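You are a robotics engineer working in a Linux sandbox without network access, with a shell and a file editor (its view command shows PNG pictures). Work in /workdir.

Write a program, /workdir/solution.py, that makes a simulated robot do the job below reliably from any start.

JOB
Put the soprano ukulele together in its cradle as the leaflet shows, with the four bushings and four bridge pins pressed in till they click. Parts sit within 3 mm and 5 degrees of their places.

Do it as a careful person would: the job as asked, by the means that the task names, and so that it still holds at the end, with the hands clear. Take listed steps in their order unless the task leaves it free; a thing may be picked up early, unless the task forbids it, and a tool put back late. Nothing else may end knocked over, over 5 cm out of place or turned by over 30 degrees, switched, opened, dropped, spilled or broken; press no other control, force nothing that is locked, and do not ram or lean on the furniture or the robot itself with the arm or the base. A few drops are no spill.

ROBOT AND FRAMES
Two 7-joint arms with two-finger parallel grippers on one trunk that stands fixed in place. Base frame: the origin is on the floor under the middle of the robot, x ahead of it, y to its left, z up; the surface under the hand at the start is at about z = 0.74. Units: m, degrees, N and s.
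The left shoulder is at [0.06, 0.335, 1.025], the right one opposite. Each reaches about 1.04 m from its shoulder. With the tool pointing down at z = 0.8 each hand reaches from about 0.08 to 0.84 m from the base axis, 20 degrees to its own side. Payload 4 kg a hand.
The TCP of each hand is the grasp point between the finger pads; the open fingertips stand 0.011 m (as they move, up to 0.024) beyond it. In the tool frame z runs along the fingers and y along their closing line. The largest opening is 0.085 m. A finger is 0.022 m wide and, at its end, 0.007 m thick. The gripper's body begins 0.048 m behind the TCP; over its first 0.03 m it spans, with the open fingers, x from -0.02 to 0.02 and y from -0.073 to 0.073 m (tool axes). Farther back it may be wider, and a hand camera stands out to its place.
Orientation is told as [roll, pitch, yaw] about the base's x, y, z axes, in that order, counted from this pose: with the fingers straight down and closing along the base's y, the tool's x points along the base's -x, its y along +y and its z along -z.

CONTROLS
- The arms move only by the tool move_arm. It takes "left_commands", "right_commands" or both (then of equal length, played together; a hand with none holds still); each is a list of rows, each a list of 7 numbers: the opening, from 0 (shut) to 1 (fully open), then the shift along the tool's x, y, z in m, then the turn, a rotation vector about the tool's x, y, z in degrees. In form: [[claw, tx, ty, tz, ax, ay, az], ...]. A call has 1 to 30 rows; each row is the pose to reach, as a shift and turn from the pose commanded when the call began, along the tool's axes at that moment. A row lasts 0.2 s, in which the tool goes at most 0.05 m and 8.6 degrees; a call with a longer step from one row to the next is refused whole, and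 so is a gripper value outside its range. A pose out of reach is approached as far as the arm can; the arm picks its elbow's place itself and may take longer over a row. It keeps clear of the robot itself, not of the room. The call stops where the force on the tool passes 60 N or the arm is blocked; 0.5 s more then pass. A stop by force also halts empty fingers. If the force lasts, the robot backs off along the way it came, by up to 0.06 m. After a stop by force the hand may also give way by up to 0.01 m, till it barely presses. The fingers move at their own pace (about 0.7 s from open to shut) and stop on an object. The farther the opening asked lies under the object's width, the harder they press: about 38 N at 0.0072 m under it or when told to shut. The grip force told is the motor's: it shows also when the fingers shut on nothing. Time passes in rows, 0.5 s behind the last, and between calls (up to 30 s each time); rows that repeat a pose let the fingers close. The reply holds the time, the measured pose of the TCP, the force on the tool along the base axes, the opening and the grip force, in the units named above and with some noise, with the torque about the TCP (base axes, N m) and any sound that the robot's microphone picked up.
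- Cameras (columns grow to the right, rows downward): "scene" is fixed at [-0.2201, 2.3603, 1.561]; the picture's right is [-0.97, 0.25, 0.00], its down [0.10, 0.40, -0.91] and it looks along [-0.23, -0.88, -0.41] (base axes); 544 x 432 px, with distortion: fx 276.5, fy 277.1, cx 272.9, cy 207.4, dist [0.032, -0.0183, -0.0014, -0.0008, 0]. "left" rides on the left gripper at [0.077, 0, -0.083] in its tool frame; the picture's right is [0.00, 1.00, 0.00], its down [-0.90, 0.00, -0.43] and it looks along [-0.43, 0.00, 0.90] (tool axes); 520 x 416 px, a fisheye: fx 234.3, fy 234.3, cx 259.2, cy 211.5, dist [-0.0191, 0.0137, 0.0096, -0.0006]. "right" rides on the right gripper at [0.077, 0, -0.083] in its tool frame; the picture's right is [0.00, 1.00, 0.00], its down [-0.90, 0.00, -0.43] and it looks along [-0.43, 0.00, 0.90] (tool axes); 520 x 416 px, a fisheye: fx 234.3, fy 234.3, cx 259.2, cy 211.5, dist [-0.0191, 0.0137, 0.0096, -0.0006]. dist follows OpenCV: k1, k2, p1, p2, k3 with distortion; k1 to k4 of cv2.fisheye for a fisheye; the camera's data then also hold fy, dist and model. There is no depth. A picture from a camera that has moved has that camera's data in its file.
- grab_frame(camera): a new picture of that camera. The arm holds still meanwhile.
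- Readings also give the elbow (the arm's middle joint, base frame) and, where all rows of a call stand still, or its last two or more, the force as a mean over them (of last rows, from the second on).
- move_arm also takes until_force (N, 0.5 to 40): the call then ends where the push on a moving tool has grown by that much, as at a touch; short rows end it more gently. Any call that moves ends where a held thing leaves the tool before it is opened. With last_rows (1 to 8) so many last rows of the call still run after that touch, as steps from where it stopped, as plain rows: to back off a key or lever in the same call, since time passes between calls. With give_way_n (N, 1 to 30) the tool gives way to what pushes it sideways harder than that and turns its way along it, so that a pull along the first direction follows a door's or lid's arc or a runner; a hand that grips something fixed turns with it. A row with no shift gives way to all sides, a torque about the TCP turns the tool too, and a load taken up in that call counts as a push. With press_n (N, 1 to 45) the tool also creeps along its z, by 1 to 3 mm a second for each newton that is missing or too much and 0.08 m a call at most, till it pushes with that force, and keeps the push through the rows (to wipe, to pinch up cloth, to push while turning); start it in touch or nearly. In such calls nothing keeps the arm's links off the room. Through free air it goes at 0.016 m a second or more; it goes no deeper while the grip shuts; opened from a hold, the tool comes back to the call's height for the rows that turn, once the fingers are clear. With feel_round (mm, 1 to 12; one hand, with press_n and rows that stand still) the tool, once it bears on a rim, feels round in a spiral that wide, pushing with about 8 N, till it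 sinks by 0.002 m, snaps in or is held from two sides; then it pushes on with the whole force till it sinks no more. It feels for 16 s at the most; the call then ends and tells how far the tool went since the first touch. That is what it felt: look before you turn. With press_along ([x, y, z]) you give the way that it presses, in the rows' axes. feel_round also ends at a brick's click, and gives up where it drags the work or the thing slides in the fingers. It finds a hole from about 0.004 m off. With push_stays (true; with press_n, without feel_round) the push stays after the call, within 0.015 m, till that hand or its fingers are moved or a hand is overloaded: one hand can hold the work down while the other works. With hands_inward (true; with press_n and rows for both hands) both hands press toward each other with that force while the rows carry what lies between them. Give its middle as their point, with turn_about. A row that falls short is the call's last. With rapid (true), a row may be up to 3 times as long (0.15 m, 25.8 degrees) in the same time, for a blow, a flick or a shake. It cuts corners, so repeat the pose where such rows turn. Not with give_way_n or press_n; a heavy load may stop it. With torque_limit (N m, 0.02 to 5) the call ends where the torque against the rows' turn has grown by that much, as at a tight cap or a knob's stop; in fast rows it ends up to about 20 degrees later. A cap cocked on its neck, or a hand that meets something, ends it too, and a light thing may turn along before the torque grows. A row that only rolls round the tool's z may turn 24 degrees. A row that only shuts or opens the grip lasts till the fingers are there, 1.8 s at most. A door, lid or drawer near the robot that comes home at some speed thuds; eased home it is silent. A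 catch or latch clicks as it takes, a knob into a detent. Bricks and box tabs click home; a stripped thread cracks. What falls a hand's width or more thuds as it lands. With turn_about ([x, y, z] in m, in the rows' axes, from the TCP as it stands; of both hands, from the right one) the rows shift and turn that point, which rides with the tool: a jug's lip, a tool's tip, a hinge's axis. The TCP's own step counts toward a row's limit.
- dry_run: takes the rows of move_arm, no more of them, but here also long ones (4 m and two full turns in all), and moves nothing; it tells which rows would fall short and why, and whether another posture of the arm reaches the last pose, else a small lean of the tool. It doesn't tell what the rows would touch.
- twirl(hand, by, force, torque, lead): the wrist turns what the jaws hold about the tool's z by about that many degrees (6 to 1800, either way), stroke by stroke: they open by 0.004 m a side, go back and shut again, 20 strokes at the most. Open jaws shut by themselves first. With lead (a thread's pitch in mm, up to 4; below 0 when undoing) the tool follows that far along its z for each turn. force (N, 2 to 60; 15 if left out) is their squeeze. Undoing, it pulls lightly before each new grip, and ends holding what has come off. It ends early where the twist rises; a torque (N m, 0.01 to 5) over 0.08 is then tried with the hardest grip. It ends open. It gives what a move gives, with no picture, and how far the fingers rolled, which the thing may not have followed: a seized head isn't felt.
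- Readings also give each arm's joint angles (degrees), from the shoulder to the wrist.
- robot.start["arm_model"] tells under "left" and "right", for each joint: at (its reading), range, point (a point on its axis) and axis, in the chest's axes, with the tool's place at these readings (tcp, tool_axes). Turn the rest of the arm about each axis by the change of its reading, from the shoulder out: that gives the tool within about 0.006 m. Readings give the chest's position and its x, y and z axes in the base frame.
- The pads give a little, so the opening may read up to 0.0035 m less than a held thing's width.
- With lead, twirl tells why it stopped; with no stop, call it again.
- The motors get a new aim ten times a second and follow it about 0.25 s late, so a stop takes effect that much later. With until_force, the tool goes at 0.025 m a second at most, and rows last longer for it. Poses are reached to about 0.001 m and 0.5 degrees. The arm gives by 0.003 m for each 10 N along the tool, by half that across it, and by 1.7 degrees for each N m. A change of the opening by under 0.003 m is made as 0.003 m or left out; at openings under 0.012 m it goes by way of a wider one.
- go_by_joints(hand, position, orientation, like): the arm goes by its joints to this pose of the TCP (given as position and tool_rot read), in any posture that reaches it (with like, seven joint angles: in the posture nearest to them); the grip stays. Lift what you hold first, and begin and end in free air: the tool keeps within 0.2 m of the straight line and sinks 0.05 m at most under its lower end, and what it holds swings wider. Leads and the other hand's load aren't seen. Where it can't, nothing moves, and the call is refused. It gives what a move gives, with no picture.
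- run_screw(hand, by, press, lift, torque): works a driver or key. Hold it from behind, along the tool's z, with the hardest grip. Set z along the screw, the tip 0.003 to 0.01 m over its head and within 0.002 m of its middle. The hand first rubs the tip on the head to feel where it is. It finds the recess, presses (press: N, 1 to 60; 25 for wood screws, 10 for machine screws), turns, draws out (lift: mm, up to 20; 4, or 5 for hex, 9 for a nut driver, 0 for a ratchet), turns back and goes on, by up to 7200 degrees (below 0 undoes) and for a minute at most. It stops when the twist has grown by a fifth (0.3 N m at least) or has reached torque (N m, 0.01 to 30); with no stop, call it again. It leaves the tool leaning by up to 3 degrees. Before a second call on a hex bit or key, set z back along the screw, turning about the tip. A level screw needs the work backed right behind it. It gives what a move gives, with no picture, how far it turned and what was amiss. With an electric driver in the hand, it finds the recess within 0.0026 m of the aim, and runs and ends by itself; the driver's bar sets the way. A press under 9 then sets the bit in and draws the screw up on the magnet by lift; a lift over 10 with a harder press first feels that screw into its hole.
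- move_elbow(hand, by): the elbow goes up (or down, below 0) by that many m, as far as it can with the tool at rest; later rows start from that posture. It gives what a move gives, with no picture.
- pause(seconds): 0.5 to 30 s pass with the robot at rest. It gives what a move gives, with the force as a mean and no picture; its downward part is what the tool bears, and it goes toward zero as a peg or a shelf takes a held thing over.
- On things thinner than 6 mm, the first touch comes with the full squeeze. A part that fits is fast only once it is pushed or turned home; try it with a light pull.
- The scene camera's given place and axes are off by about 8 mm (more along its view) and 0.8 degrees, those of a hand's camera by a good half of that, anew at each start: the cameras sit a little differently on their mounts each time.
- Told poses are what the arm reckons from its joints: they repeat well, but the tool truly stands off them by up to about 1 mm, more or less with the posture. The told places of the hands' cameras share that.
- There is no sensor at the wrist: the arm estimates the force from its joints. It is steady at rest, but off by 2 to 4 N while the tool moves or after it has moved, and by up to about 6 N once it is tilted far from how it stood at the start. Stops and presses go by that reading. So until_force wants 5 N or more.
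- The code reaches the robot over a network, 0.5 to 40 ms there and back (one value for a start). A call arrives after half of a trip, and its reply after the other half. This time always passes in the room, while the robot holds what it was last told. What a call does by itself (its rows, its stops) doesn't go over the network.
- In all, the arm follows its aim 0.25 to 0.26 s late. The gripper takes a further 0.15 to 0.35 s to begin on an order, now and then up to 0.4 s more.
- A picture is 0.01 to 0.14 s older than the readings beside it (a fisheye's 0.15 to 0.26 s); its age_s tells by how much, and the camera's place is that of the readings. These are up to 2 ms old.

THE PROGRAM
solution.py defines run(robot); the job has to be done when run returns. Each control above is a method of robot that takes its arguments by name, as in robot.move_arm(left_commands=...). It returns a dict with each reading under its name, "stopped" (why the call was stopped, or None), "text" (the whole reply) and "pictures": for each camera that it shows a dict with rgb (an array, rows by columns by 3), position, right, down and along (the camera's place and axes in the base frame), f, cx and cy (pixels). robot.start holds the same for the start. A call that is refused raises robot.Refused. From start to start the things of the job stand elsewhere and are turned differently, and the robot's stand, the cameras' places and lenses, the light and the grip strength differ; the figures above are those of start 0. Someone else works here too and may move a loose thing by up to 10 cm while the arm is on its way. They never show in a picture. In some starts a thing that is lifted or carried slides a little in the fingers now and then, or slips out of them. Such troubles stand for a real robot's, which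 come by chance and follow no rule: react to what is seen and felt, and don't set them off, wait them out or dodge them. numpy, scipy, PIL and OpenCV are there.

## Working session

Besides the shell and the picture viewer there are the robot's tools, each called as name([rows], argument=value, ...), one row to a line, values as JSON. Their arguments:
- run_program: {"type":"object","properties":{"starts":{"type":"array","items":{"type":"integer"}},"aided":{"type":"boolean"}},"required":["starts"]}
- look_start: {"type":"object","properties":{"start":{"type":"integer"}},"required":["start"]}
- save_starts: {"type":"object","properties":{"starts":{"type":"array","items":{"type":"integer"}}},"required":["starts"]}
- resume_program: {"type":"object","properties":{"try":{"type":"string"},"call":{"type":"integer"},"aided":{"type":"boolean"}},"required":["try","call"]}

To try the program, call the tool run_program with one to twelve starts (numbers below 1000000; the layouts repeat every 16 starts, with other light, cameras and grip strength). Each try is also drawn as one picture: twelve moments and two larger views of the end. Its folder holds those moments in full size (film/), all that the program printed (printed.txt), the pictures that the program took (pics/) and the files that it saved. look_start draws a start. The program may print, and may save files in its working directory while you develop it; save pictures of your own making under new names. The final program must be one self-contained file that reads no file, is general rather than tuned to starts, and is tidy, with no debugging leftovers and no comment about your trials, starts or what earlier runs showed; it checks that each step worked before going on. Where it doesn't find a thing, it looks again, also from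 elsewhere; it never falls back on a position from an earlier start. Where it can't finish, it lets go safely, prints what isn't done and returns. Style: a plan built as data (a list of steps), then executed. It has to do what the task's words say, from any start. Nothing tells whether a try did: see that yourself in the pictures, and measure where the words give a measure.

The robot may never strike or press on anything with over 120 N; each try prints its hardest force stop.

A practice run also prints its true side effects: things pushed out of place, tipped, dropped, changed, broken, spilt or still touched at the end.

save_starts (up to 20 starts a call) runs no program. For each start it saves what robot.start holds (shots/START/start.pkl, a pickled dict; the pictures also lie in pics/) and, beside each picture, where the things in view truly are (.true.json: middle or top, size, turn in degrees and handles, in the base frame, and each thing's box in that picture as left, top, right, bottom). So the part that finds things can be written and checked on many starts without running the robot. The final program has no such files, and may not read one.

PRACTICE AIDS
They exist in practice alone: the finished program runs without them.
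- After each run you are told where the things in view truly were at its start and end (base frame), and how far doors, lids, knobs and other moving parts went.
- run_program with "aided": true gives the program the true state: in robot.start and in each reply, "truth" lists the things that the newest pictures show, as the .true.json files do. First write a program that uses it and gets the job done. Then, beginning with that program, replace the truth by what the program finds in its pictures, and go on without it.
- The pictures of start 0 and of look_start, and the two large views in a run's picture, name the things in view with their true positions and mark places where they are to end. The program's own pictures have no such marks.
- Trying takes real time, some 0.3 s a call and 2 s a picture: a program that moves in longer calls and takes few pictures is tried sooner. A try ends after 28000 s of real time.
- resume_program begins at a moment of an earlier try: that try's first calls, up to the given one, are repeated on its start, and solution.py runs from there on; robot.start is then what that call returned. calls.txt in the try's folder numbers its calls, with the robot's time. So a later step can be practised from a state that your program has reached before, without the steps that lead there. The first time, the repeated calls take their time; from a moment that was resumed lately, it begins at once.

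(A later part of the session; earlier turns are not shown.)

View /workdir/v/a.png

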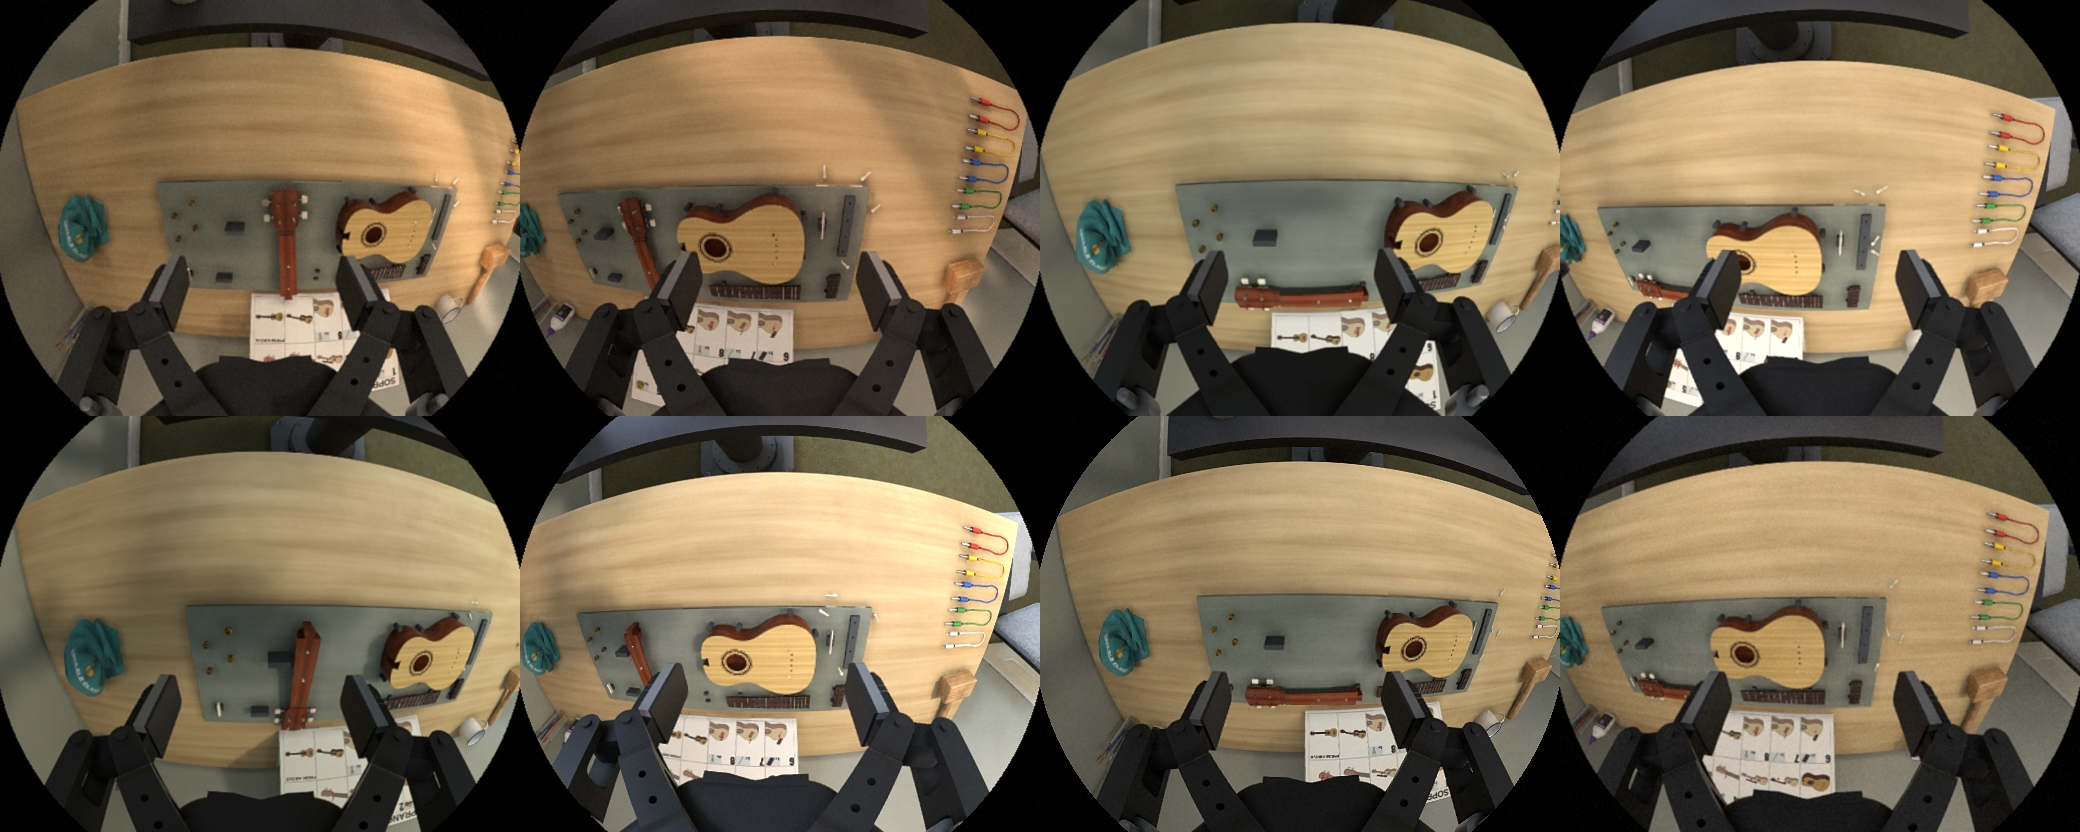

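```bash
cd /workdir; python3 -c "
import json,glob
for i in range(16):
    seen={}
    for c in ['left','right','scene']:
        for t in json.load(open(f'shots/{i}/pics/000_{c}.true.json'))['things']:
            k=(t['name'],tuple(t['centre']))
            seen[k]=t
    print('--- start',i)
    for k,t in seen.items():
        print('  ',t['name'],t['centre'],t['size'],'yaw',t['yaw'],'tilt',t['tilt'],t['foot_top_z'], {a:b for a,b in t.items() if a not in ('name','centre','size','yaw','tilt','foot_top_z','box')})
"
python3 -c "
from PIL import Image
for g in range(1,4):
  W=Image.new('RGB',(520*4,416*2))
  for j in range(4):
    i=g*4+j
    W.paste(Image.open(f'shots/{i}/pics/000_right.png'),((j%2)*1040,(j//2)*416))
    W.paste(Image.open(f'shots/{i}/pics/000_left.png'),((j%2)*1040+520,(j//2)*416))
  W.save(f'v/a{g}.png')
"
```

```text
--- start 0
   ukulele neck [0.64, -0.124, 0.77] [0.285, 0.095, 0.052] yaw -175.0 tilt 4 [0.733, 0.807] {}
   fretboard [0.735, 0.12, 0.765] [0.211, 0.044, 0.005] yaw -90.0 tilt 0 [0.763, 0.768] {}
   bone nut [0.725, -0.365, 0.766] [0.005, 0.034, 0.011] yaw -90.0 tilt 0 [0.761, 0.772] {}
   bridge [0.72, 0.3, 0.765] [0.026, 0.072, 0.008] yaw -90.0 tilt 0 [0.761, 0.769] {}
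   bone saddle [0.56, 0.26, 0.766] [0.003, 0.054, 0.01] yaw -90.0 tilt 0 [0.761, 0.771] {}
   tuner bushing [0.53, -0.33, 0.764] [0.012, 0.012, 0.007] yaw -90.0 tilt 0 [0.761, 0.768] {}
   tuner bushing [0.56, -0.375, 0.764] [0.012, 0.012, 0.007] yaw -90.0 tilt 0 [0.761, 0.768] {}
   tuner bushing [0.59, -0.33, 0.764] [0.012, 0.012, 0.007] yaw -90.0 tilt 0 [0.761, 0.768] {}
   tuner bushing [0.62, -0.375, 0.764] [0.012, 0.012, 0.007] yaw -90.0 tilt 0 [0.761, 0.768] {}
   soprano ukulele body [0.583, 0.105, 0.784] [0.234, 0.169, 0.063] yaw -90.0 tilt 0 [0.753, 0.816] {}
   ukulele workboard [0.635, -0.03, 0.767] [0.76, 0.3, 0.054] yaw -90.0 tilt 0 [0.74, 0.794] {}
--- start 1
   ukulele neck [0.778, -0.226, 0.779] [0.285, 0.095, 0.052] yaw -90.0 tilt 0 [0.753, 0.805] {}
   fretboard [0.785, 0.07, 0.765] [0.211, 0.044, 0.005] yaw -90.0 tilt 0 [0.763, 0.768] {}
   bone nut [0.775, -0.415, 0.766] [0.005, 0.034, 0.011] yaw -90.0 tilt 0 [0.761, 0.772] {}
   bridge [0.77, 0.25, 0.765] [0.026, 0.072, 0.008] yaw -90.0 tilt 0 [0.761, 0.769] {}
   bone saddle [0.61, 0.21, 0.766] [0.003, 0.054, 0.01] yaw -90.0 tilt 0 [0.761, 0.771] {}
   bridge pin [0.504, 0.289, 0.743] [0.007, 0.007, 0.025] yaw 54.0 tilt 83 [0.737, 0.749] {}
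   bridge pin [0.51, 0.244, 0.743] [0.007, 0.007, 0.025] yaw 180.0 tilt 83 [0.737, 0.749] {}
   bridge pin [0.612, 0.285, 0.756] [0.007, 0.007, 0.025] yaw 142.0 tilt 83 [0.751, 0.761] {}
   tuner bushing [0.58, -0.38, 0.764] [0.012, 0.012, 0.007] yaw -90.0 tilt 0 [0.761, 0.768] {}
   tuner bushing [0.61, -0.425, 0.764] [0.012, 0.012, 0.007] yaw -90.0 tilt 0 [0.761, 0.768] {}
   tuner bushing [0.64, -0.38, 0.764] [0.012, 0.012, 0.007] yaw -90.0 tilt 0 [0.761, 0.768] {}
   soprano ukulele body [0.633, 0.055, 0.784] [0.234, 0.169, 0.063] yaw -90.0 tilt 0 [0.753, 0.816] {}
   ukulele workboard [0.685, -0.08, 0.767] [0.76, 0.3, 0.054] yaw -90.0 tilt 0 [0.74, 0.794] {}
--- start 2
   ukulele neck [0.705, -0.191, 0.77] [0.285, 0.095, 0.052] yaw -1.0 tilt 4 [0.733, 0.807] {}
   fretboard [0.785, 0.121, 0.765] [0.211, 0.044, 0.005] yaw -90.0 tilt 0 [0.763, 0.768] {}
   bone nut [0.775, -0.365, 0.766] [0.005, 0.034, 0.011] yaw -90.0 tilt 0 [0.761, 0.772] {}
   bridge [0.77, 0.3, 0.765] [0.026, 0.072, 0.008] yaw -90.0 tilt 0 [0.761, 0.769] {}
   bone saddle [0.61, 0.26, 0.766] [0.003, 0.054, 0.01] yaw -90.0 tilt 0 [0.761, 0.771] {}
   bridge pin [0.512, 0.256, 0.743] [0.007, 0.007, 0.025] yaw -19.0 tilt 83 [0.737, 0.749] {}
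   soprano ukulele body [0.633, 0.105, 0.784] [0.234, 0.169, 0.063] yaw -90.0 tilt 0 [0.753, 0.816] {}
--- start 3
   ukulele neck [0.728, -0.175, 0.779] [0.285, 0.095, 0.052] yaw -90.0 tilt 0 [0.753, 0.805] {}
   fretboard [0.735, 0.121, 0.765] [0.211, 0.044, 0.005] yaw -90.0 tilt 0 [0.763, 0.768] {}
   bone nut [0.725, -0.365, 0.766] [0.005, 0.034, 0.011] yaw -90.0 tilt 0 [0.761, 0.772] {}
   bridge [0.72, 0.3, 0.765] [0.026, 0.072, 0.008] yaw -90.0 tilt 0 [0.761, 0.769] {}
   bone saddle [0.56, 0.26, 0.766] [0.003, 0.054, 0.01] yaw -90.0 tilt 0 [0.761, 0.771] {}
   tuner bushing [0.53, -0.33, 0.764] [0.012, 0.012, 0.007] yaw -90.0 tilt 0 [0.761, 0.768] {}
   tuner bushing [0.56, -0.375, 0.764] [0.012, 0.012, 0.007] yaw -90.0 tilt 0 [0.761, 0.768] {}
   soprano ukulele body [0.583, 0.105, 0.784] [0.234, 0.169, 0.063] yaw -90.0 tilt 0 [0.753, 0.816] {}
--- start 4
   ukulele neck [0.728, -0.176, 0.779] [0.285, 0.095, 0.052] yaw -90.0 tilt 0 [0.753, 0.805] {}
   fretboard [0.735, 0.12, 0.765] [0.211, 0.044, 0.005] yaw -90.0 tilt 0 [0.763, 0.768] {}
   bone nut [0.725, -0.365, 0.766] [0.005, 0.034, 0.011] yaw -90.0 tilt 0 [0.761, 0.772] {}
   bridge [0.72, 0.3, 0.765] [0.026, 0.072, 0.008] yaw -90.0 tilt 0 [0.761, 0.769] {}
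   bone saddle [0.56, 0.26, 0.766] [0.003, 0.054, 0.01] yaw -90.0 tilt 0 [0.761, 0.771] {}
   bridge pin [0.475, 0.353, 0.743] [0.007, 0.007, 0.025] yaw 153.0 tilt 83 [0.737, 0.749] {}
   bridge pin [0.467, 0.324, 0.743] [0.007, 0.007, 0.025] yaw -135.0 tilt 83 [0.737, 0.749] {}
   bridge pin [0.524, 0.397, 0.743] [0.007, 0.007, 0.025] yaw -168.0 tilt 83 [0.737, 0.749] {}
   tuner bushing [0.53, -0.33, 0.764] [0.012, 0.012, 0.007] yaw -90.0 tilt 0 [0.761, 0.768] {}
   tuner bushing [0.56, -0.375, 0.764] [0.012, 0.012, 0.007] yaw -90.0 tilt 0 [0.761, 0.768] {}
   tuner bushing [0.59, -0.33, 0.764] [0.012, 0.012, 0.007] yaw -90.0 tilt 0 [0.761, 0.768] {}
   tuner bushing [0.62, -0.375, 0.764] [0.012, 0.012, 0.007] yaw -90.0 tilt 0 [0.761, 0.768] {}
   soprano ukulele body [0.583, 0.105, 0.784] [0.234, 0.169, 0.063] yaw -90.0 tilt 0 [0.753, 0.816] {}
   ukulele workboard [0.635, -0.03, 0.767] [0.76, 0.3, 0.054] yaw -90.0 tilt 0 [0.74, 0.794] {}
--- start 5
   ukulele neck [0.801, -0.105, 0.77] [0.285, 0.095, 0.052] yaw 90.0 tilt 4 [0.733, 0.807] {}
   fretboard [0.785, 0.221, 0.765] [0.211, 0.044, 0.005] yaw -90.0 tilt 0 [0.763, 0.768] {}
   bone nut [0.775, -0.265, 0.766] [0.005, 0.034, 0.011] yaw -90.0 tilt 0 [0.761, 0.772] {}
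   bridge [0.77, 0.4, 0.765] [0.026, 0.072, 0.008] yaw -90.0 tilt 0 [0.761, 0.769] {}
   bone saddle [0.61, 0.36, 0.766] [0.003, 0.054, 0.01] yaw -90.0 tilt 0 [0.761, 0.771] {}
   bridge pin [0.502, 0.391, 0.743] [0.007, 0.007, 0.025] yaw 90.0 tilt 83 [0.737, 0.749] {}
   bridge pin [0.498, 0.451, 0.743] [0.007, 0.007, 0.025] yaw -144.0 tilt 83 [0.737, 0.749] {}
   bridge pin [0.528, 0.435, 0.743] [0.007, 0.007, 0.025] yaw 158.0 tilt 90 [0.738, 0.749] {}
   tuner bushing [0.58, -0.23, 0.764] [0.012, 0.012, 0.007] yaw -90.0 tilt 0 [0.761, 0.768] {}
   tuner bushing [0.61, -0.275, 0.764] [0.012, 0.012, 0.007] yaw -90.0 tilt 0 [0.761, 0.768] {}
   soprano ukulele body [0.633, 0.205, 0.784] [0.234, 0.169, 0.063] yaw -90.0 tilt 0 [0.753, 0.816] {}
   ukulele workboard [0.685, 0.07, 0.767] [0.76, 0.3, 0.054] yaw -90.0 tilt 0 [0.74, 0.794] {}
--- start 6
   ukulele neck [0.728, -0.225, 0.779] [0.285, 0.095, 0.052] yaw -90.0 tilt 0 [0.753, 0.805] {}
   fretboard [0.735, 0.071, 0.765] [0.211, 0.044, 0.005] yaw -90.0 tilt 0 [0.763, 0.768] {}
   bone nut [0.725, -0.415, 0.766] [0.005, 0.034, 0.011] yaw -90.0 tilt 0 [0.761, 0.772] {}
   bridge [0.72, 0.25, 0.765] [0.026, 0.072, 0.008] yaw -90.0 tilt 0 [0.761, 0.769] {}
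   bone saddle [0.56, 0.21, 0.766] [0.003, 0.054, 0.01] yaw -90.0 tilt 0 [0.761, 0.771] {}
   bridge pin [0.463, 0.205, 0.743] [0.007, 0.007, 0.025] yaw 139.0 tilt 83 [0.737, 0.749] {}
   bridge pin [0.444, 0.234, 0.743] [0.007, 0.007, 0.025] yaw -148.0 tilt 83 [0.737, 0.749] {}
   tuner bushing [0.53, -0.38, 0.764] [0.012, 0.012, 0.007] yaw -90.0 tilt 0 [0.761, 0.768] {}
   tuner bushing [0.56, -0.425, 0.764] [0.012, 0.012, 0.007] yaw -90.0 tilt 0 [0.761, 0.768] {}
   tuner bushing [0.59, -0.38, 0.764] [0.012, 0.012, 0.007] yaw -90.0 tilt 0 [0.761, 0.768] {}
   tuner bushing [0.62, -0.425, 0.764] [0.012, 0.012, 0.007] yaw -90.0 tilt 0 [0.761, 0.768] {}
   soprano ukulele body [0.583, 0.055, 0.784] [0.234, 0.169, 0.063] yaw -90.0 tilt 0 [0.753, 0.816] {}
   ukulele workboard [0.635, -0.08, 0.767] [0.76, 0.3, 0.054] yaw -90.0 tilt 0 [0.74, 0.794] {}
--- start 7
   ukulele neck [0.695, -0.096, 0.77] [0.285, 0.095, 0.052] yaw -173.0 tilt 4 [0.733, 0.807] {}
   fretboard [0.785, 0.17, 0.765] [0.211, 0.044, 0.005] yaw -90.0 tilt 0 [0.763, 0.768] {}
   bone nut [0.775, -0.315, 0.766] [0.005, 0.034, 0.011] yaw -90.0 tilt 0 [0.761, 0.772] {}
   bridge [0.77, 0.35, 0.765] [0.026, 0.072, 0.008] yaw -90.0 tilt 0 [0.761, 0.769] {}
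   bone saddle [0.61, 0.31, 0.766] [0.003, 0.054, 0.01] yaw -90.0 tilt 0 [0.761, 0.771] {}
   bridge pin [0.492, 0.274, 0.743] [0.007, 0.007, 0.025] yaw 135.0 tilt 83 [0.737, 0.749] {}
   tuner bushing [0.58, -0.28, 0.764] [0.012, 0.012, 0.007] yaw -90.0 tilt 0 [0.761, 0.768] {}
   tuner bushing [0.61, -0.325, 0.764] [0.012, 0.012, 0.007] yaw -90.0 tilt 0 [0.761, 0.768] {}
   tuner bushing [0.64, -0.28, 0.764] [0.012, 0.012, 0.007] yaw -90.0 tilt 0 [0.761, 0.768] {}
   tuner bushing [0.67, -0.325, 0.764] [0.012, 0.012, 0.007] yaw -90.0 tilt 0 [0.761, 0.768] {}
   soprano ukulele body [0.633, 0.155, 0.784] [0.234, 0.169, 0.063] yaw -90.0 tilt 0 [0.753, 0.816] {}
   ukulele workboard [0.685, 0.02, 0.767] [0.76, 0.3, 0.054] yaw -90.0 tilt 0 [0.74, 0.794] {}
--- start 8
   ukulele neck [0.778, -0.125, 0.779] [0.285, 0.095, 0.052] yaw -90.0 tilt 0 [0.753, 0.805] {}
   fretboard [0.785, 0.171, 0.765] [0.211, 0.044, 0.005] yaw -90.0 tilt 0 [0.763, 0.768] {}
   bone nut [0.775, -0.315, 0.766] [0.005, 0.034, 0.011] yaw -90.0 tilt 0 [0.761, 0.772] {}
   bridge [0.77, 0.35, 0.765] [0.026, 0.072, 0.008] yaw -90.0 tilt 0 [0.761, 0.769] {}
   bone saddle [0.61, 0.31, 0.766] [0.003, 0.054, 0.01] yaw -90.0 tilt 0 [0.761, 0.771] {}
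   bridge pin [0.544, 0.433, 0.743] [0.007, 0.007, 0.025] yaw 89.0 tilt 83 [0.737, 0.749] {}
   bridge pin [0.529, 0.412, 0.743] [0.007, 0.007, 0.025] yaw 2.0 tilt 83 [0.737, 0.749] {}
   tuner bushing [0.58, -0.28, 0.764] [0.012, 0.012, 0.007] yaw -90.0 tilt 0 [0.761, 0.768] {}
   tuner bushing [0.61, -0.325, 0.764] [0.012, 0.012, 0.007] yaw -90.0 tilt 0 [0.761, 0.768] {}
   tuner bushing [0.64, -0.28, 0.764] [0.012, 0.012, 0.007] yaw -90.0 tilt 0 [0.761, 0.768] {}
   tuner bushing [0.67, -0.325, 0.764] [0.012, 0.012, 0.007] yaw -90.0 tilt 0 [0.761, 0.768] {}
   soprano ukulele body [0.633, 0.155, 0.784] [0.234, 0.169, 0.063] yaw -90.0 tilt 0 [0.753, 0.816] {}
   ukulele workboard [0.685, 0.02, 0.767] [0.76, 0.3, 0.054] yaw -90.0 tilt 0 [0.74, 0.794] {}
--- start 9
   ukulele neck [0.728, -0.175, 0.779] [0.285, 0.095, 0.052] yaw -90.0 tilt 0 [0.753, 0.805] {}
   fretboard [0.735, 0.121, 0.765] [0.211, 0.044, 0.005] yaw -90.0 tilt 0 [0.763, 0.768] {}
   bone nut [0.725, -0.365, 0.766] [0.005, 0.034, 0.011] yaw -90.0 tilt 0 [0.761, 0.772] {}
   bridge [0.72, 0.3, 0.765] [0.026, 0.072, 0.008] yaw -90.0 tilt 0 [0.761, 0.769] {}
   bone saddle [0.56, 0.26, 0.766] [0.003, 0.054, 0.01] yaw -90.0 tilt 0 [0.761, 0.771] {}
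   bridge pin [0.534, 0.368, 0.743] [0.007, 0.007, 0.025] yaw -48.0 tilt 90 [0.739, 0.748] {}
   bridge pin [0.468, 0.33, 0.743] [0.007, 0.007, 0.025] yaw 67.0 tilt 83 [0.737, 0.749] {}
   bridge pin [0.471, 0.384, 0.743] [0.007, 0.007, 0.025] yaw -129.0 tilt 83 [0.737, 0.749] {}
   tuner bushing [0.53, -0.33, 0.764] [0.012, 0.012, 0.007] yaw -90.0 tilt 0 [0.761, 0.768] {}
   tuner bushing [0.56, -0.375, 0.764] [0.012, 0.012, 0.007] yaw -90.0 tilt 0 [0.761, 0.768] {}
   tuner bushing [0.59, -0.33, 0.764] [0.012, 0.012, 0.007] yaw -90.0 tilt 0 [0.761, 0.768] {}
   tuner bushing [0.62, -0.375, 0.764] [0.012, 0.012, 0.007] yaw -90.0 tilt 0 [0.761, 0.768] {}
   soprano ukulele body [0.583, 0.105, 0.784] [0.234, 0.169, 0.063] yaw -90.0 tilt 0 [0.753, 0.816] {}
   ukulele workboard [0.635, -0.03, 0.767] [0.76, 0.3, 0.054] yaw -90.0 tilt 0 [0.74, 0.794] {}
--- start 10
   ukulele neck [0.654, -0.119, 0.77] [0.285, 0.095, 0.052] yaw 6.0 tilt 4 [0.733, 0.807] {}
   fretboard [0.735, 0.121, 0.765] [0.211, 0.044, 0.005] yaw -90.0 tilt 0 [0.763, 0.768] {}
   bone nut [0.725, -0.365, 0.766] [0.005, 0.034, 0.011] yaw -90.0 tilt 0 [0.761, 0.772] {}
   bridge [0.72, 0.3, 0.765] [0.026, 0.072, 0.008] yaw -90.0 tilt 0 [0.761, 0.769] {}
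   bone saddle [0.56, 0.26, 0.766] [0.003, 0.054, 0.01] yaw -90.0 tilt 0 [0.761, 0.771] {}
   bridge pin [0.455, 0.23, 0.743] [0.007, 0.007, 0.025] yaw -95.0 tilt 83 [0.737, 0.749] {}
   bridge pin [0.572, 0.336, 0.756] [0.007, 0.007, 0.025] yaw 164.0 tilt 83 [0.751, 0.761] {}
   tuner bushing [0.53, -0.33, 0.764] [0.012, 0.012, 0.007] yaw -90.0 tilt 0 [0.761, 0.768] {}
   tuner bushing [0.56, -0.375, 0.764] [0.012, 0.012, 0.007] yaw -90.0 tilt 0 [0.761, 0.768] {}
   soprano ukulele body [0.583, 0.105, 0.784] [0.234, 0.169, 0.063] yaw -90.0 tilt 0 [0.753, 0.816] {}
   ukulele workboard [0.635, -0.03, 0.767] [0.76, 0.3, 0.054] yaw -90.0 tilt 0 [0.74, 0.794] {}
--- start 11
   ukulele neck [0.728, -0.175, 0.779] [0.285, 0.095, 0.052] yaw -90.0 tilt 0 [0.753, 0.805] {}
   fretboard [0.735, 0.121, 0.765] [0.211, 0.044, 0.005] yaw -90.0 tilt 0 [0.763, 0.768] {}
   bone nut [0.725, -0.365, 0.766] [0.005, 0.034, 0.011] yaw -90.0 tilt 0 [0.761, 0.772] {}
   bridge [0.72, 0.3, 0.765] [0.026, 0.072, 0.008] yaw -90.0 tilt 0 [0.761, 0.769] {}
   bone saddle [0.56, 0.26, 0.766] [0.003, 0.054, 0.01] yaw -90.0 tilt 0 [0.761, 0.771] {}
   tuner bushing [0.53, -0.33, 0.764] [0.012, 0.012, 0.007] yaw -90.0 tilt 0 [0.761, 0.768] {}
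   tuner bushing [0.56, -0.375, 0.764] [0.012, 0.012, 0.007] yaw -90.0 tilt 0 [0.761, 0.768] {}
   tuner bushing [0.59, -0.33, 0.764] [0.012, 0.012, 0.007] yaw -90.0 tilt 0 [0.761, 0.768] {}
   tuner bushing [0.62, -0.375, 0.764] [0.012, 0.012, 0.007] yaw -90.0 tilt 0 [0.761, 0.768] {}
   soprano ukulele body [0.583, 0.105, 0.784] [0.234, 0.169, 0.063] yaw -90.0 tilt 0 [0.753, 0.816] {}
   ukulele workboard [0.635, -0.03, 0.767] [0.76, 0.3, 0.054] yaw -90.0 tilt 0 [0.74, 0.794] {}
--- start 12
   ukulele neck [0.728, -0.076, 0.779] [0.285, 0.095, 0.052] yaw -90.0 tilt 0 [0.753, 0.805] {}
   fretboard [0.735, 0.22, 0.765] [0.211, 0.044, 0.005] yaw -90.0 tilt 0 [0.763, 0.768] {}
   bone nut [0.725, -0.265, 0.766] [0.005, 0.034, 0.011] yaw -90.0 tilt 0 [0.761, 0.772] {}
   bridge [0.72, 0.4, 0.765] [0.026, 0.072, 0.008] yaw -90.0 tilt 0 [0.761, 0.769] {}
   bone saddle [0.56, 0.36, 0.766] [0.003, 0.054, 0.01] yaw -90.0 tilt 0 [0.761, 0.771] {}
   bridge pin [0.491, 0.466, 0.743] [0.007, 0.007, 0.025] yaw 100.0 tilt 83 [0.737, 0.749] {}
   bridge pin [0.444, 0.431, 0.743] [0.007, 0.007, 0.025] yaw -139.0 tilt 83 [0.737, 0.749] {}
   bridge pin [0.493, 0.432, 0.756] [0.007, 0.007, 0.025] yaw 23.0 tilt 83 [0.751, 0.761] {}
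   tuner bushing [0.53, -0.23, 0.764] [0.012, 0.012, 0.007] yaw -90.0 tilt 0 [0.761, 0.768] {}
   tuner bushing [0.56, -0.275, 0.764] [0.012, 0.012, 0.007] yaw -90.0 tilt 0 [0.761, 0.768] {}
   tuner bushing [0.59, -0.23, 0.764] [0.012, 0.012, 0.007] yaw -90.0 tilt 0 [0.761, 0.768] {}
   tuner bushing [0.62, -0.275, 0.764] [0.012, 0.012, 0.007] yaw -90.0 tilt 0 [0.761, 0.768] {}
   soprano ukulele body [0.583, 0.205, 0.784] [0.234, 0.169, 0.063] yaw -90.0 tilt 0 [0.753, 0.816] {}
   ukulele workboard [0.635, 0.07, 0.767] [0.76, 0.3, 0.054] yaw -90.0 tilt 0 [0.74, 0.794] {}
--- start 13
   ukulele neck [0.778, -0.225, 0.779] [0.285, 0.095, 0.052] yaw -90.0 tilt 0 [0.753, 0.805] {}
   fretboard [0.785, 0.071, 0.765] [0.211, 0.044, 0.005] yaw -90.0 tilt 0 [0.763, 0.768] {}
   bone nut [0.775, -0.415, 0.766] [0.005, 0.034, 0.011] yaw -90.0 tilt 0 [0.761, 0.772] {}
   bridge [0.77, 0.25, 0.765] [0.026, 0.072, 0.008] yaw -90.0 tilt 0 [0.761, 0.769] {}
   bone saddle [0.61, 0.21, 0.766] [0.003, 0.054, 0.01] yaw -90.0 tilt 0 [0.761, 0.771] {}
   bridge pin [0.559, 0.307, 0.743] [0.007, 0.007, 0.025] yaw 84.0 tilt 90 [0.739, 0.748] {}
   bridge pin [0.556, 0.247, 0.756] [0.007, 0.007, 0.025] yaw 176.0 tilt 83 [0.751, 0.761] {}
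   bridge pin [0.511, 0.179, 0.743] [0.007, 0.007, 0.025] yaw 128.0 tilt 83 [0.737, 0.749] {}
   tuner bushing [0.58, -0.38, 0.764] [0.012, 0.012, 0.007] yaw -90.0 tilt 0 [0.761, 0.768] {}
   tuner bushing [0.61, -0.425, 0.764] [0.012, 0.012, 0.007] yaw -90.0 tilt 0 [0.761, 0.768] {}
   tuner bushing [0.64, -0.38, 0.764] [0.012, 0.012, 0.007] yaw -90.0 tilt 0 [0.761, 0.768] {}
   tuner bushing [0.67, -0.425, 0.764] [0.012, 0.012, 0.007] yaw -90.0 tilt 0 [0.761, 0.768] {}
   soprano ukulele body [0.633, 0.055, 0.784] [0.234, 0.169, 0.063] yaw -90.0 tilt 0 [0.753, 0.816] {}
   ukulele workboard [0.685, -0.08, 0.767] [0.76, 0.3, 0.054] yaw -90.0 tilt 0 [0.74, 0.794] {}
--- start 14
   ukulele neck [0.778, -0.125, 0.779] [0.285, 0.095, 0.052] yaw -90.0 tilt 0 [0.753, 0.805] {}
   fretboard [0.785, 0.171, 0.765] [0.211, 0.044, 0.005] yaw -90.0 tilt 0 [0.763, 0.768] {}
   bone nut [0.775, -0.315, 0.766] [0.005, 0.034, 0.011] yaw -90.0 tilt 0 [0.761, 0.772] {}
   bridge [0.77, 0.35, 0.765] [0.026, 0.072, 0.008] yaw -90.0 tilt 0 [0.761, 0.769] {}
   bone saddle [0.61, 0.31, 0.766] [0.003, 0.054, 0.01] yaw -90.0 tilt 0 [0.761, 0.771] {}
   bridge pin [0.541, 0.429, 0.743] [0.007, 0.007, 0.025] yaw -96.0 tilt 83 [0.737, 0.749] {}
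   bridge pin [0.526, 0.309, 0.743] [0.007, 0.007, 0.025] yaw 159.0 tilt 90 [0.739, 0.748] {}
   tuner bushing [0.58, -0.28, 0.764] [0.012, 0.012, 0.007] yaw -90.0 tilt 0 [0.761, 0.768] {}
   tuner bushing [0.61, -0.325, 0.764] [0.012, 0.012, 0.007] yaw -90.0 tilt 0 [0.761, 0.768] {}
   tuner bushing [0.64, -0.28, 0.764] [0.012, 0.012, 0.007] yaw -90.0 tilt 0 [0.761, 0.768] {}
   tuner bushing [0.67, -0.325, 0.764] [0.012, 0.012, 0.007] yaw -90.0 tilt 0 [0.761, 0.768] {}
   soprano ukulele body [0.633, 0.155, 0.784] [0.234, 0.169, 0.063] yaw -90.0 tilt 0 [0.753, 0.816] {}
   ukulele workboard [0.685, 0.02, 0.767] [0.76, 0.3, 0.054] yaw -90.0 tilt 0 [0.74, 0.794] {}
--- start 15
   ukulele neck [0.778, -0.126, 0.779] [0.285, 0.095, 0.052] yaw -90.0 tilt 0 [0.753, 0.805] {}
   fretboard [0.785, 0.17, 0.765] [0.211, 0.044, 0.005] yaw -90.0 tilt 0 [0.763, 0.768] {}
   bone nut [0.775, -0.315, 0.766] [0.005, 0.034, 0.011] yaw -90.0 tilt 0 [0.761, 0.772] {}
   bridge [0.77, 0.35, 0.765] [0.026, 0.072, 0.008] yaw -90.0 tilt 0 [0.761, 0.769] {}
   bone saddle [0.61, 0.31, 0.766] [0.003, 0.054, 0.01] yaw -90.0 tilt 0 [0.761, 0.771] {}
   bridge pin [0.504, 0.329, 0.743] [0.007, 0.007, 0.025] yaw -152.0 tilt 83 [0.737, 0.749] {}
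   bridge pin [0.58, 0.333, 0.756] [0.007, 0.007, 0.025] yaw 148.0 tilt 83 [0.751, 0.761] {}
   tuner bushing [0.58, -0.28, 0.764] [0.012, 0.012, 0.007] yaw -90.0 tilt 0 [0.761, 0.768] {}
   tuner bushing [0.61, -0.325, 0.764] [0.012, 0.012, 0.007] yaw -90.0 tilt 0 [0.761, 0.768] {}
   tuner bushing [0.64, -0.28, 0.764] [0.012, 0.012, 0.007] yaw -90.0 tilt 0 [0.761, 0.768] {}
   tuner bushing [0.67, -0.325, 0.764] [0.012, 0.012, 0.007] yaw -90.0 tilt 0 [0.761, 0.768] {}
   soprano ukulele body [0.633, 0.155, 0.784] [0.234, 0.169, 0.063] yaw -90.0 tilt 0 [0.753, 0.816] {}
   ukulele workboard [0.685, 0.02, 0.767] [0.76, 0.3, 0.054] yaw -90.0 tilt 0 [0.74, 0.794] {}
```

View /workdir/v/a1.png

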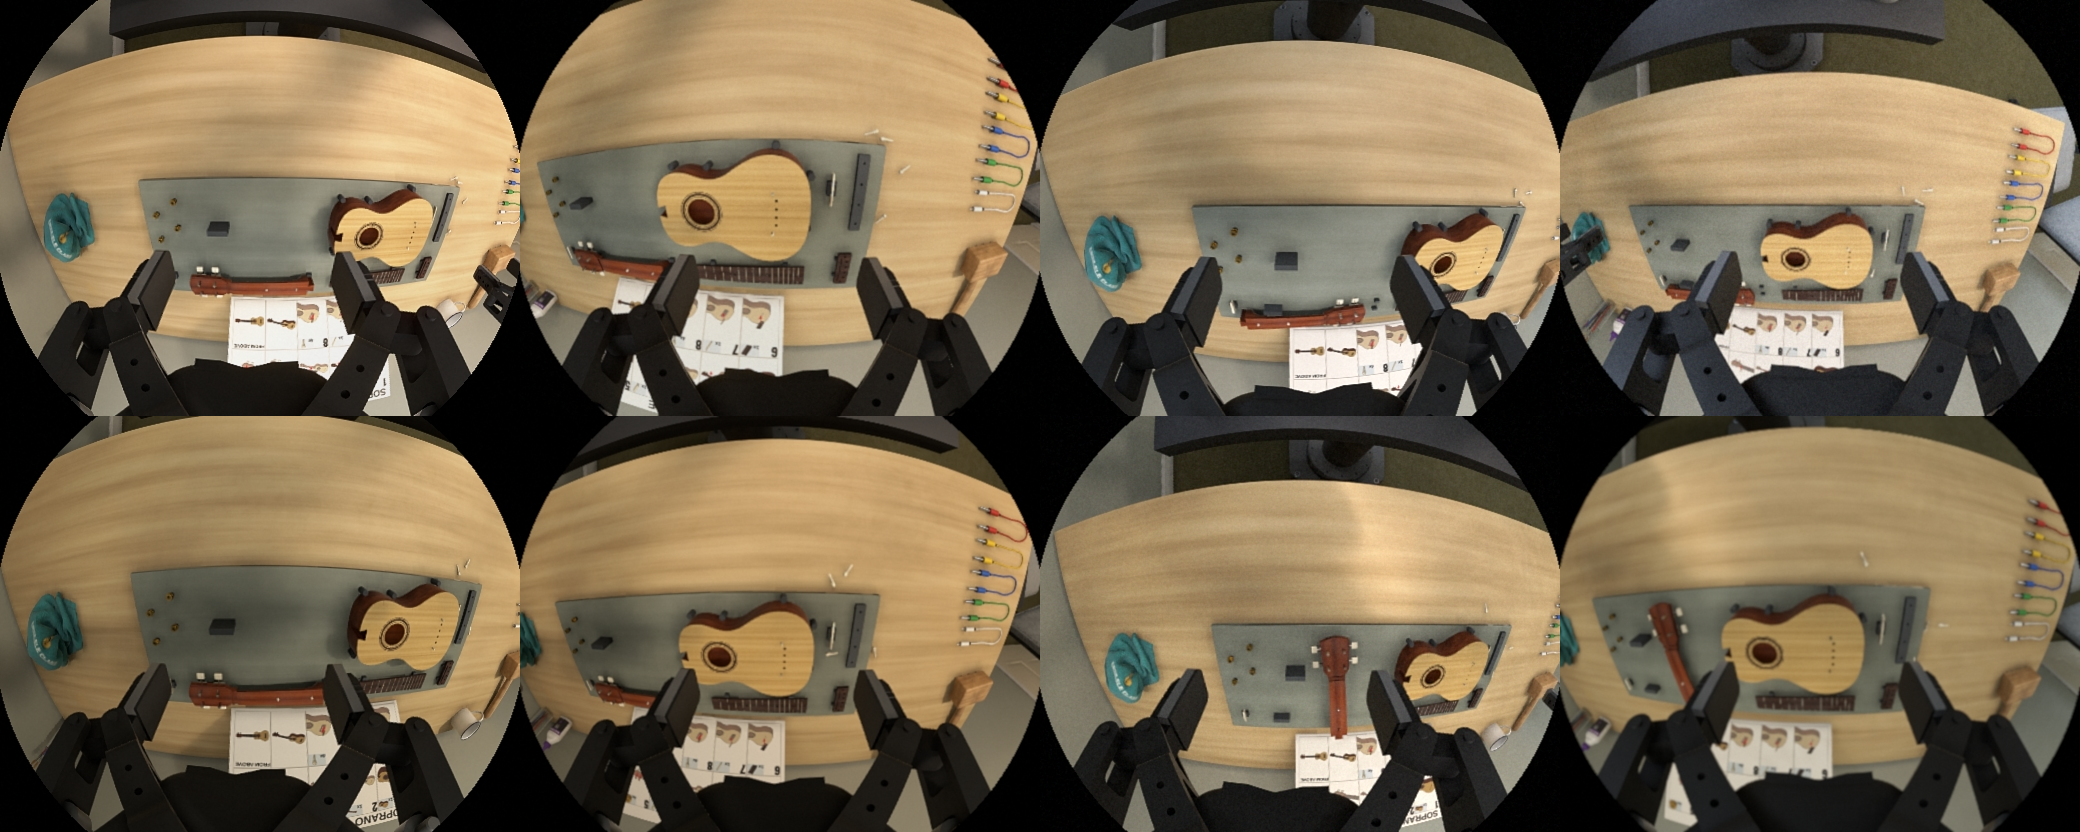

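```bash
mkdir -p /workdir/dev && cd /workdir && cat > dev/base0.py <<'EOF'
import numpy as np, cv2, pickle
from scipy.spatial.transform import Rotation as Rot
R0 = np.diag([-1.0, 1.0, -1.0])
CAM_P = np.array([0.077, 0, -0.083])
def rpy(r=0, p=0, y=0):
    return Rot.from_euler('xyz', [r, p, y], degrees=True).as_matrix() @ R0
class Arm:
    def __init__(s, robot, side):
        s.robot, s.side = robot, side
        s.read(robot.start); s.sync(); s.claw = min(1.0, s.gap/0.085)
    def read(s, r):
        s.last = r
        s.mp = np.array(r[s.side+'_position'], float)
        s.mR = rpy(*r[s.side+'_tool_rot'])
        s.F = np.array(r[s.side+'_ft_force'], float)
        s.gap = r[s.side+'_finger_gap']
    def sync(s):
        s.p, s.R = s.mp.copy(), s.mR.copy()
    def rows(s, poses, **kw):
        rows = []
        for p, R, c in poses:
            rows.append([float(c), *(s.R.T @ (p - s.p)), *Rot.from_matrix(s.R.T @ R).as_rotvec(degrees=True)])
        r = s.robot.move_arm(**{s.side+'_commands': [[float(x) for x in row] for row in rows]}, **kw)
        s.read(r)
        s.p, s.R, s.claw = poses[-1][0].copy(), poses[-1][1].copy(), poses[-1][2]
        if r['stopped']: s.sync()
        return r
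    def go(s, p=None, R=None, claw=None, step=0.04, turn=8.0, hold=0, **kw):
        p = s.p.copy() if p is None else np.array(p, float)
        R = s.R.copy() if R is None else R
        claw = s.claw if claw is None else claw
        rv = Rot.from_matrix(s.R.T @ R).as_rotvec()
        n = max(1, int(np.ceil(np.linalg.norm(p - s.p)/step)), int(np.ceil(np.degrees(np.linalg.norm(rv))/turn)))
        poses = [(s.p + (p - s.p)*k/n, s.R @ Rot.from_rotvec(rv*k/n).as_matrix(), claw) for k in range(1, n+1)]
        poses += [poses[-1]]*hold
        while poses:
            r = s.rows(poses[:30], **kw); poses = poses[30:]
            if r['stopped']: break
        return r
    def look(s):
        r = s.robot.grab_frame(camera=s.side)
        return r
EOF
cat > dev/e1.py <<'EOF'
def run(robot):
    A = Arm(robot, 'right'); L = Arm(robot, 'left')
    print(robot.start.keys())
    print(robot.start.get('truth'))
    r = L.go([0.35, 0.45, 1.07])
    print(r['text']); print(r.keys(), r['pictures'].keys())
    for p, R in [([0.72,-0.03,1.02], rpy(0,-25,0)), ([0.78,-0.12,1.02], rpy(0,-30,0)), ([0.78,0.04,1.02], rpy(0,-30,0)), ([0.78,0.04,0.92], rpy(0,-30,0)), ([0.78,-0.12,0.92], rpy(0,-30,0))]:
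        r = A.go(p, R, hold=1)
        print(r['text'])
        r = A.look()
        print(r['text']); print(r.keys())
EOF
cat dev/base0.py dev/e1.py > solution.py
```

```text
(no output)
```

run_program(starts=[3], aided=true)

```text
start 3: the program ran to its end; ended at 12 s after 11 calls; force stops 0; side effects: none; picture: runs/002_start3/film.png
truly, at the start (base frame, m): ukulele neck middle [0.728, -0.175, 0.779], turned -90.0 degrees; fretboard middle [0.735, 0.121, 0.765], turned -90.0 degrees; bone nut middle [0.725, -0.365, 0.766], turned -90.0 degrees; bridge middle [0.72, 0.3, 0.765], turned -90.0 degrees; bone saddle middle [0.56, 0.26, 0.766], turned -90.0 degrees; tuner bushing middle [0.53, -0.33, 0.764], turned -90.0 degrees; tuner bushing middle [0.56, -0.375, 0.764], turned -90.0 degrees; soprano ukulele body middle [0.583, 0.105, 0.784], turned -90.0 degrees
truly, at the end (base frame, m): ukulele neck middle [0.728, -0.175, 0.779], turned -90.0 degrees; fretboard middle [0.735, 0.121, 0.765], turned -90.0 degrees; bone nut middle [0.725, -0.365, 0.766], turned -90.0 degrees; bridge middle [0.72, 0.3, 0.765], turned -90.0 degrees; tuner bushing middle [0.53, -0.33, 0.764], turned -90.0 degrees; tuner bushing middle [0.56, -0.375, 0.764], turned -90.0 degrees; ukulele leaflet middle [0.913, 0.041, 0.873], turned -90.0 degrees; ukulele workboard middle [0.635, -0.03, 0.767], turned -90.0 degrees; soprano ukulele body middle [0.583, 0.105, 0.784], turned -90.0 degrees; yellow plug middle [0.345, 0.613, 0.747], turned 119.0 degrees; yellow plug middle [0.385, 0.613, 0.747], turned 168.0 degrees; red plug middle [0.315, 0.613, 0.747], turned 171.0 degrees; blue plug middle [0.415, 0.613, 0.747], turned 31.0 degrees; red plug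 middle [0.275, 0.613, 0.747], turned 13.0 degrees; blue plug middle [0.455, 0.613, 0.747], turned 170.0 degrees; green plug middle [0.485, 0.613, 0.747], turned 130.0 degrees
on: [0.3502, 0.4499, 1.0701]
left_tool_rot: [-0.1, -0.1, 0.0]
left_ft_force: [0.3, 0.0, -1.0]
left_wrist_torque: [-0.01, 0.01, -0.13]
left_finger_gap: 0.0853
left_grip_force: 0.0
left_joint angles: [-93.2, 22.2, -94.6, 99.7, 22.2, 82.7, 175.3]
left_elbow: [0.0389, 0.4819, 1.4171]
right_position: [0.78, 0.0406, 1.0204]
right_tool_rot: [-0.2, -30.1, 0.2]
right_ft_force: [1.2, -0.9, 0.9]
right_wrist_torque: [0.09, 0.28, 0.19]
right_finger_gap: 0.0853
right_grip_force: 0.0
right_joint angles: [29.4, 62.4, -28.6, 18.1, 44.2, 77.8, 141.9]
right_elbow: [0.387, -0.153, 1.2231]
right joints allow a turn about the tool's z of: [320.0, -30.0]
chest position: [0.0001, -0.0001, 1.0248]
chest axes: [[1.0, 0.0001, 0.0], [-0.0001, 1.0, 0.0], [0.0, 0.0, 1.0]]
taken
dict_keys(['stopped', 'text', 'taken', 'truth', 'pictures'])
t: 10.4
left_position: [0.3503, 0.4498, 1.0701]
left_tool_rot: [-0.1, -0.1, 0.0]
left_ft_force: [0.2, -0.2, -0.8]
left_wrist_torque: [0.02, -0.02, -0.13]
left_finger_gap: 0.0853
left_grip_force: 0.1
left_joint angles: [-93.2, 22.2, -94.6, 99.6, 22.2, 82.7, 175.3]
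left_elbow: [0.0389, 0.4819, 1.4171]
right_position: [0.7802, 0.0392, 0.9195]
right_tool_rot: [-0.2, -30.1, 0.2]
right_ft_force: [2.8, -0.1, -0.2]
right_wrist_torque: [0.0, 0.41, 0.12]
right_finger_gap: 0.0853
right_grip_force: 0.0
right_joint angles: [25.9, 62.3, -26.4, 37.8, 45.8, 61.8, 131.3]
right_elbow: [0.3971, -0.1732, 1.223]
right joints allow a turn about the tool's z of: [330.0, -40.0]
chest position: [0.0001, -0.0001, 1.0248]
chest axes: [[1.0, 0.0, 0.0], [0.0, 1.0, 0.0], [0.0, 0.0, 1.0]]
taken
dict_keys(['stopped', 'text', 'taken', 'truth', 'pictures'])
t: 12.2
left_position: [0.3505, 0.4496, 1.0701]
left_tool_rot: [-0.1, -0.1, 0.0]
left_ft_force: [0.0, -0.3, -0.9]
left_wrist_torque: [-0.02, -0.08, -0.06]
left_finger_gap: 0.0853
left_grip_force: 0.0
left_joint angles: [-93.1, 22.2, -94.5, 99.6, 22.2, 82.7, 175.3]
left_elbow: [0.0399, 0.4821, 1.417]
right_position: [0.7798, -0.1202, 0.9197]
right_tool_rot: [-0.1, -30.1, 0.1]
right_ft_force: [2.8, -1.2, 1.9]
right_wrist_torque: [-0.04, 0.58, 0.08]
right_finger_gap: 0.0853
right_grip_force: 0.1
right_joint angles: [6.9, 51.5, -30.1, 63.8, 47.8, 47.8, 132.5]
right_elbow: [0.386, -0.2968, 1.2892]
right joints allow a turn about the tool's z of: [360.0, -50.0]
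chest position: [0.0001, -0.0001, 1.0248]
chest axes: [[1.0, -0.0001, 0.0], [0.0001, 1.0, 0.0], [0.0, 0.0, 1.0]]
taken
dict_keys(['stopped', 'text', 'taken', 'truth', 'pictures'])
```

```bash
cd /workdir; ls -R runs/002_start3; cat runs/002_start3/calls.txt | cut -c1-200; head -c 2500 runs/002_start3/printed.txt
```

```text
runs/002_start3:
calls.txt
film
film.png
pics
printed.txt
solution.py

runs/002_start3/film:
00_0s.png
01_0s.png
02_6s.png
03_6s.png
04_6s.png
05_6s.png
06_12s.png
07_12s.png
08_12s.png
09_12s.png
10_12s.png
11_12s.png

runs/002_start3/pics:
000_left.json
000_left.png
000_right.json
000_right.png
000_scene.json
000_scene.png
004_right.json
004_right.png
006_right.json
006_right.png
008_right.json
008_right.png
010_right.json
010_right.png
013_right.json
013_right.png
1 3.4 s move_arm
2 5.9 s move_arm
3 6.0 s grab_frame
4 7.4 s move_arm
5 7.5 s grab_frame
6 9.1 s move_arm
7 9.1 s grab_frame
8 10.4 s move_arm
9 10.5 s grab_frame
10 12.2 s move_arm
11 12.2 s grab_frame
dict_keys(['stopped', 'text', 't', 'left_position', 'left_tool_rot', 'left_ft_force', 'left_wrist_torque', 'left_finger_gap', 'left_grip_force', 'left_joint angles', 'left_elbow', 'right_position', 'right_tool_rot', 'right_ft_force', 'right_wrist_torque', 'right_finger_gap', 'right_grip_force', 'right_joint angles', 'right_elbow', 'chest position', 'chest axes', 'truth', 'pictures', 'arm_model'])
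[{'name': 'ukulele neck', 'centre': [0.728, -0.175, 0.779], 'size': [0.285, 0.095, 0.052], 'yaw': -90.0, 'tilt': 0, 'foot_top_z': [0.753, 0.805]}, {'name': 'fretboard', 'centre': [0.735, 0.121, 0.765], 'size': [0.211, 0.044, 0.005], 'yaw': -90.0, 'tilt': 0, 'foot_top_z': [0.763, 0.768]}, {'name': 'bone nut', 'centre': [0.725, -0.365, 0.766], 'size': [0.005, 0.034, 0.011], 'yaw': -90.0, 'tilt': 0, 'foot_top_z': [0.761, 0.772]}, {'name': 'bridge', 'centre': [0.72, 0.3, 0.765], 'size': [0.026, 0.072, 0.008], 'yaw': -90.0, 'tilt': 0, 'foot_top_z': [0.761, 0.769]}, {'name': 'bone saddle', 'centre': [0.56, 0.26, 0.766], 'size': [0.003, 0.054, 0.01], 'yaw': -90.0, 'tilt': 0, 'foot_top_z': [0.761, 0.771]}, {'name': 'tuner bushing', 'centre': [0.53, -0.33, 0.764], 'size': [0.012, 0.012, 0.007], 'yaw': -90.0, 'tilt': 0, 'foot_top_z': [0.761, 0.768]}, {'name': 'tuner bushing', 'centre': [0.56, -0.375, 0.764], 'size': [0.012, 0.012, 0.007], 'yaw': -90.0, 'tilt': 0, 'foot_top_z': [0.761, 0.768]}, {'name': 'soprano ukulele body', 'centre': [0.583, 0.105, 0.784], 'size': [0.234, 0.169, 0.063], 'yaw': -90.0, 'tilt': 0, 'foot_top_z': [0.753, 0.816]}]
t: 3.4
left_position: [0.3498, 0.4509, 1.0703]
left_tool_rot: [-0.3, -0.2, 0.0]
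left_ft_force: [0.1, -0.1, -1.7]
left_wrist_torque: [-0.04, -0.04, -0.13]
left_finger_gap: 0.0853
left_grip_force: 0.0
left_joint angles: [-93.6, 22.4, -94.8, 99.6, 22.2, 82.7, 175.5]
left_elbow: [0.0379, 0.483, 1.4162]
right_position: [0.4229, -0.1808, 1.1176]
right_tool_rot: [0.0, 0.0, 0.0]
right_ft_force: [-0.1, -1.0, 1.0]
right_wrist_torque: [0.07, -0.05, 0.02]
right_finger_gap: 0.0853
right_grip_force: 0.0
right_joint angles: [-12.2, 15.6, -46.7, 80.2, 11.3, 89.0, 146.4]
right_elbow: [0.1649, -0.3598, 1.4311]
left joints allow a turn about the tool's z of: [40.0, -360.0]
chest position: [0.0001, -0.0001, 1.0248]
chest axes: [[1.0, 0.0, 0.0], [0.0, 1.0, 0.0], [0.0, 0.0, 1.0]]
dict_keys(['stopped', 'text', 't', 'left_position', 'left_tool_rot', 'left_ft_force', 'left_wrist_torque', 'left_finger_gap', 'left_grip_force', 'left_joint angles', 'left_elbow',
```

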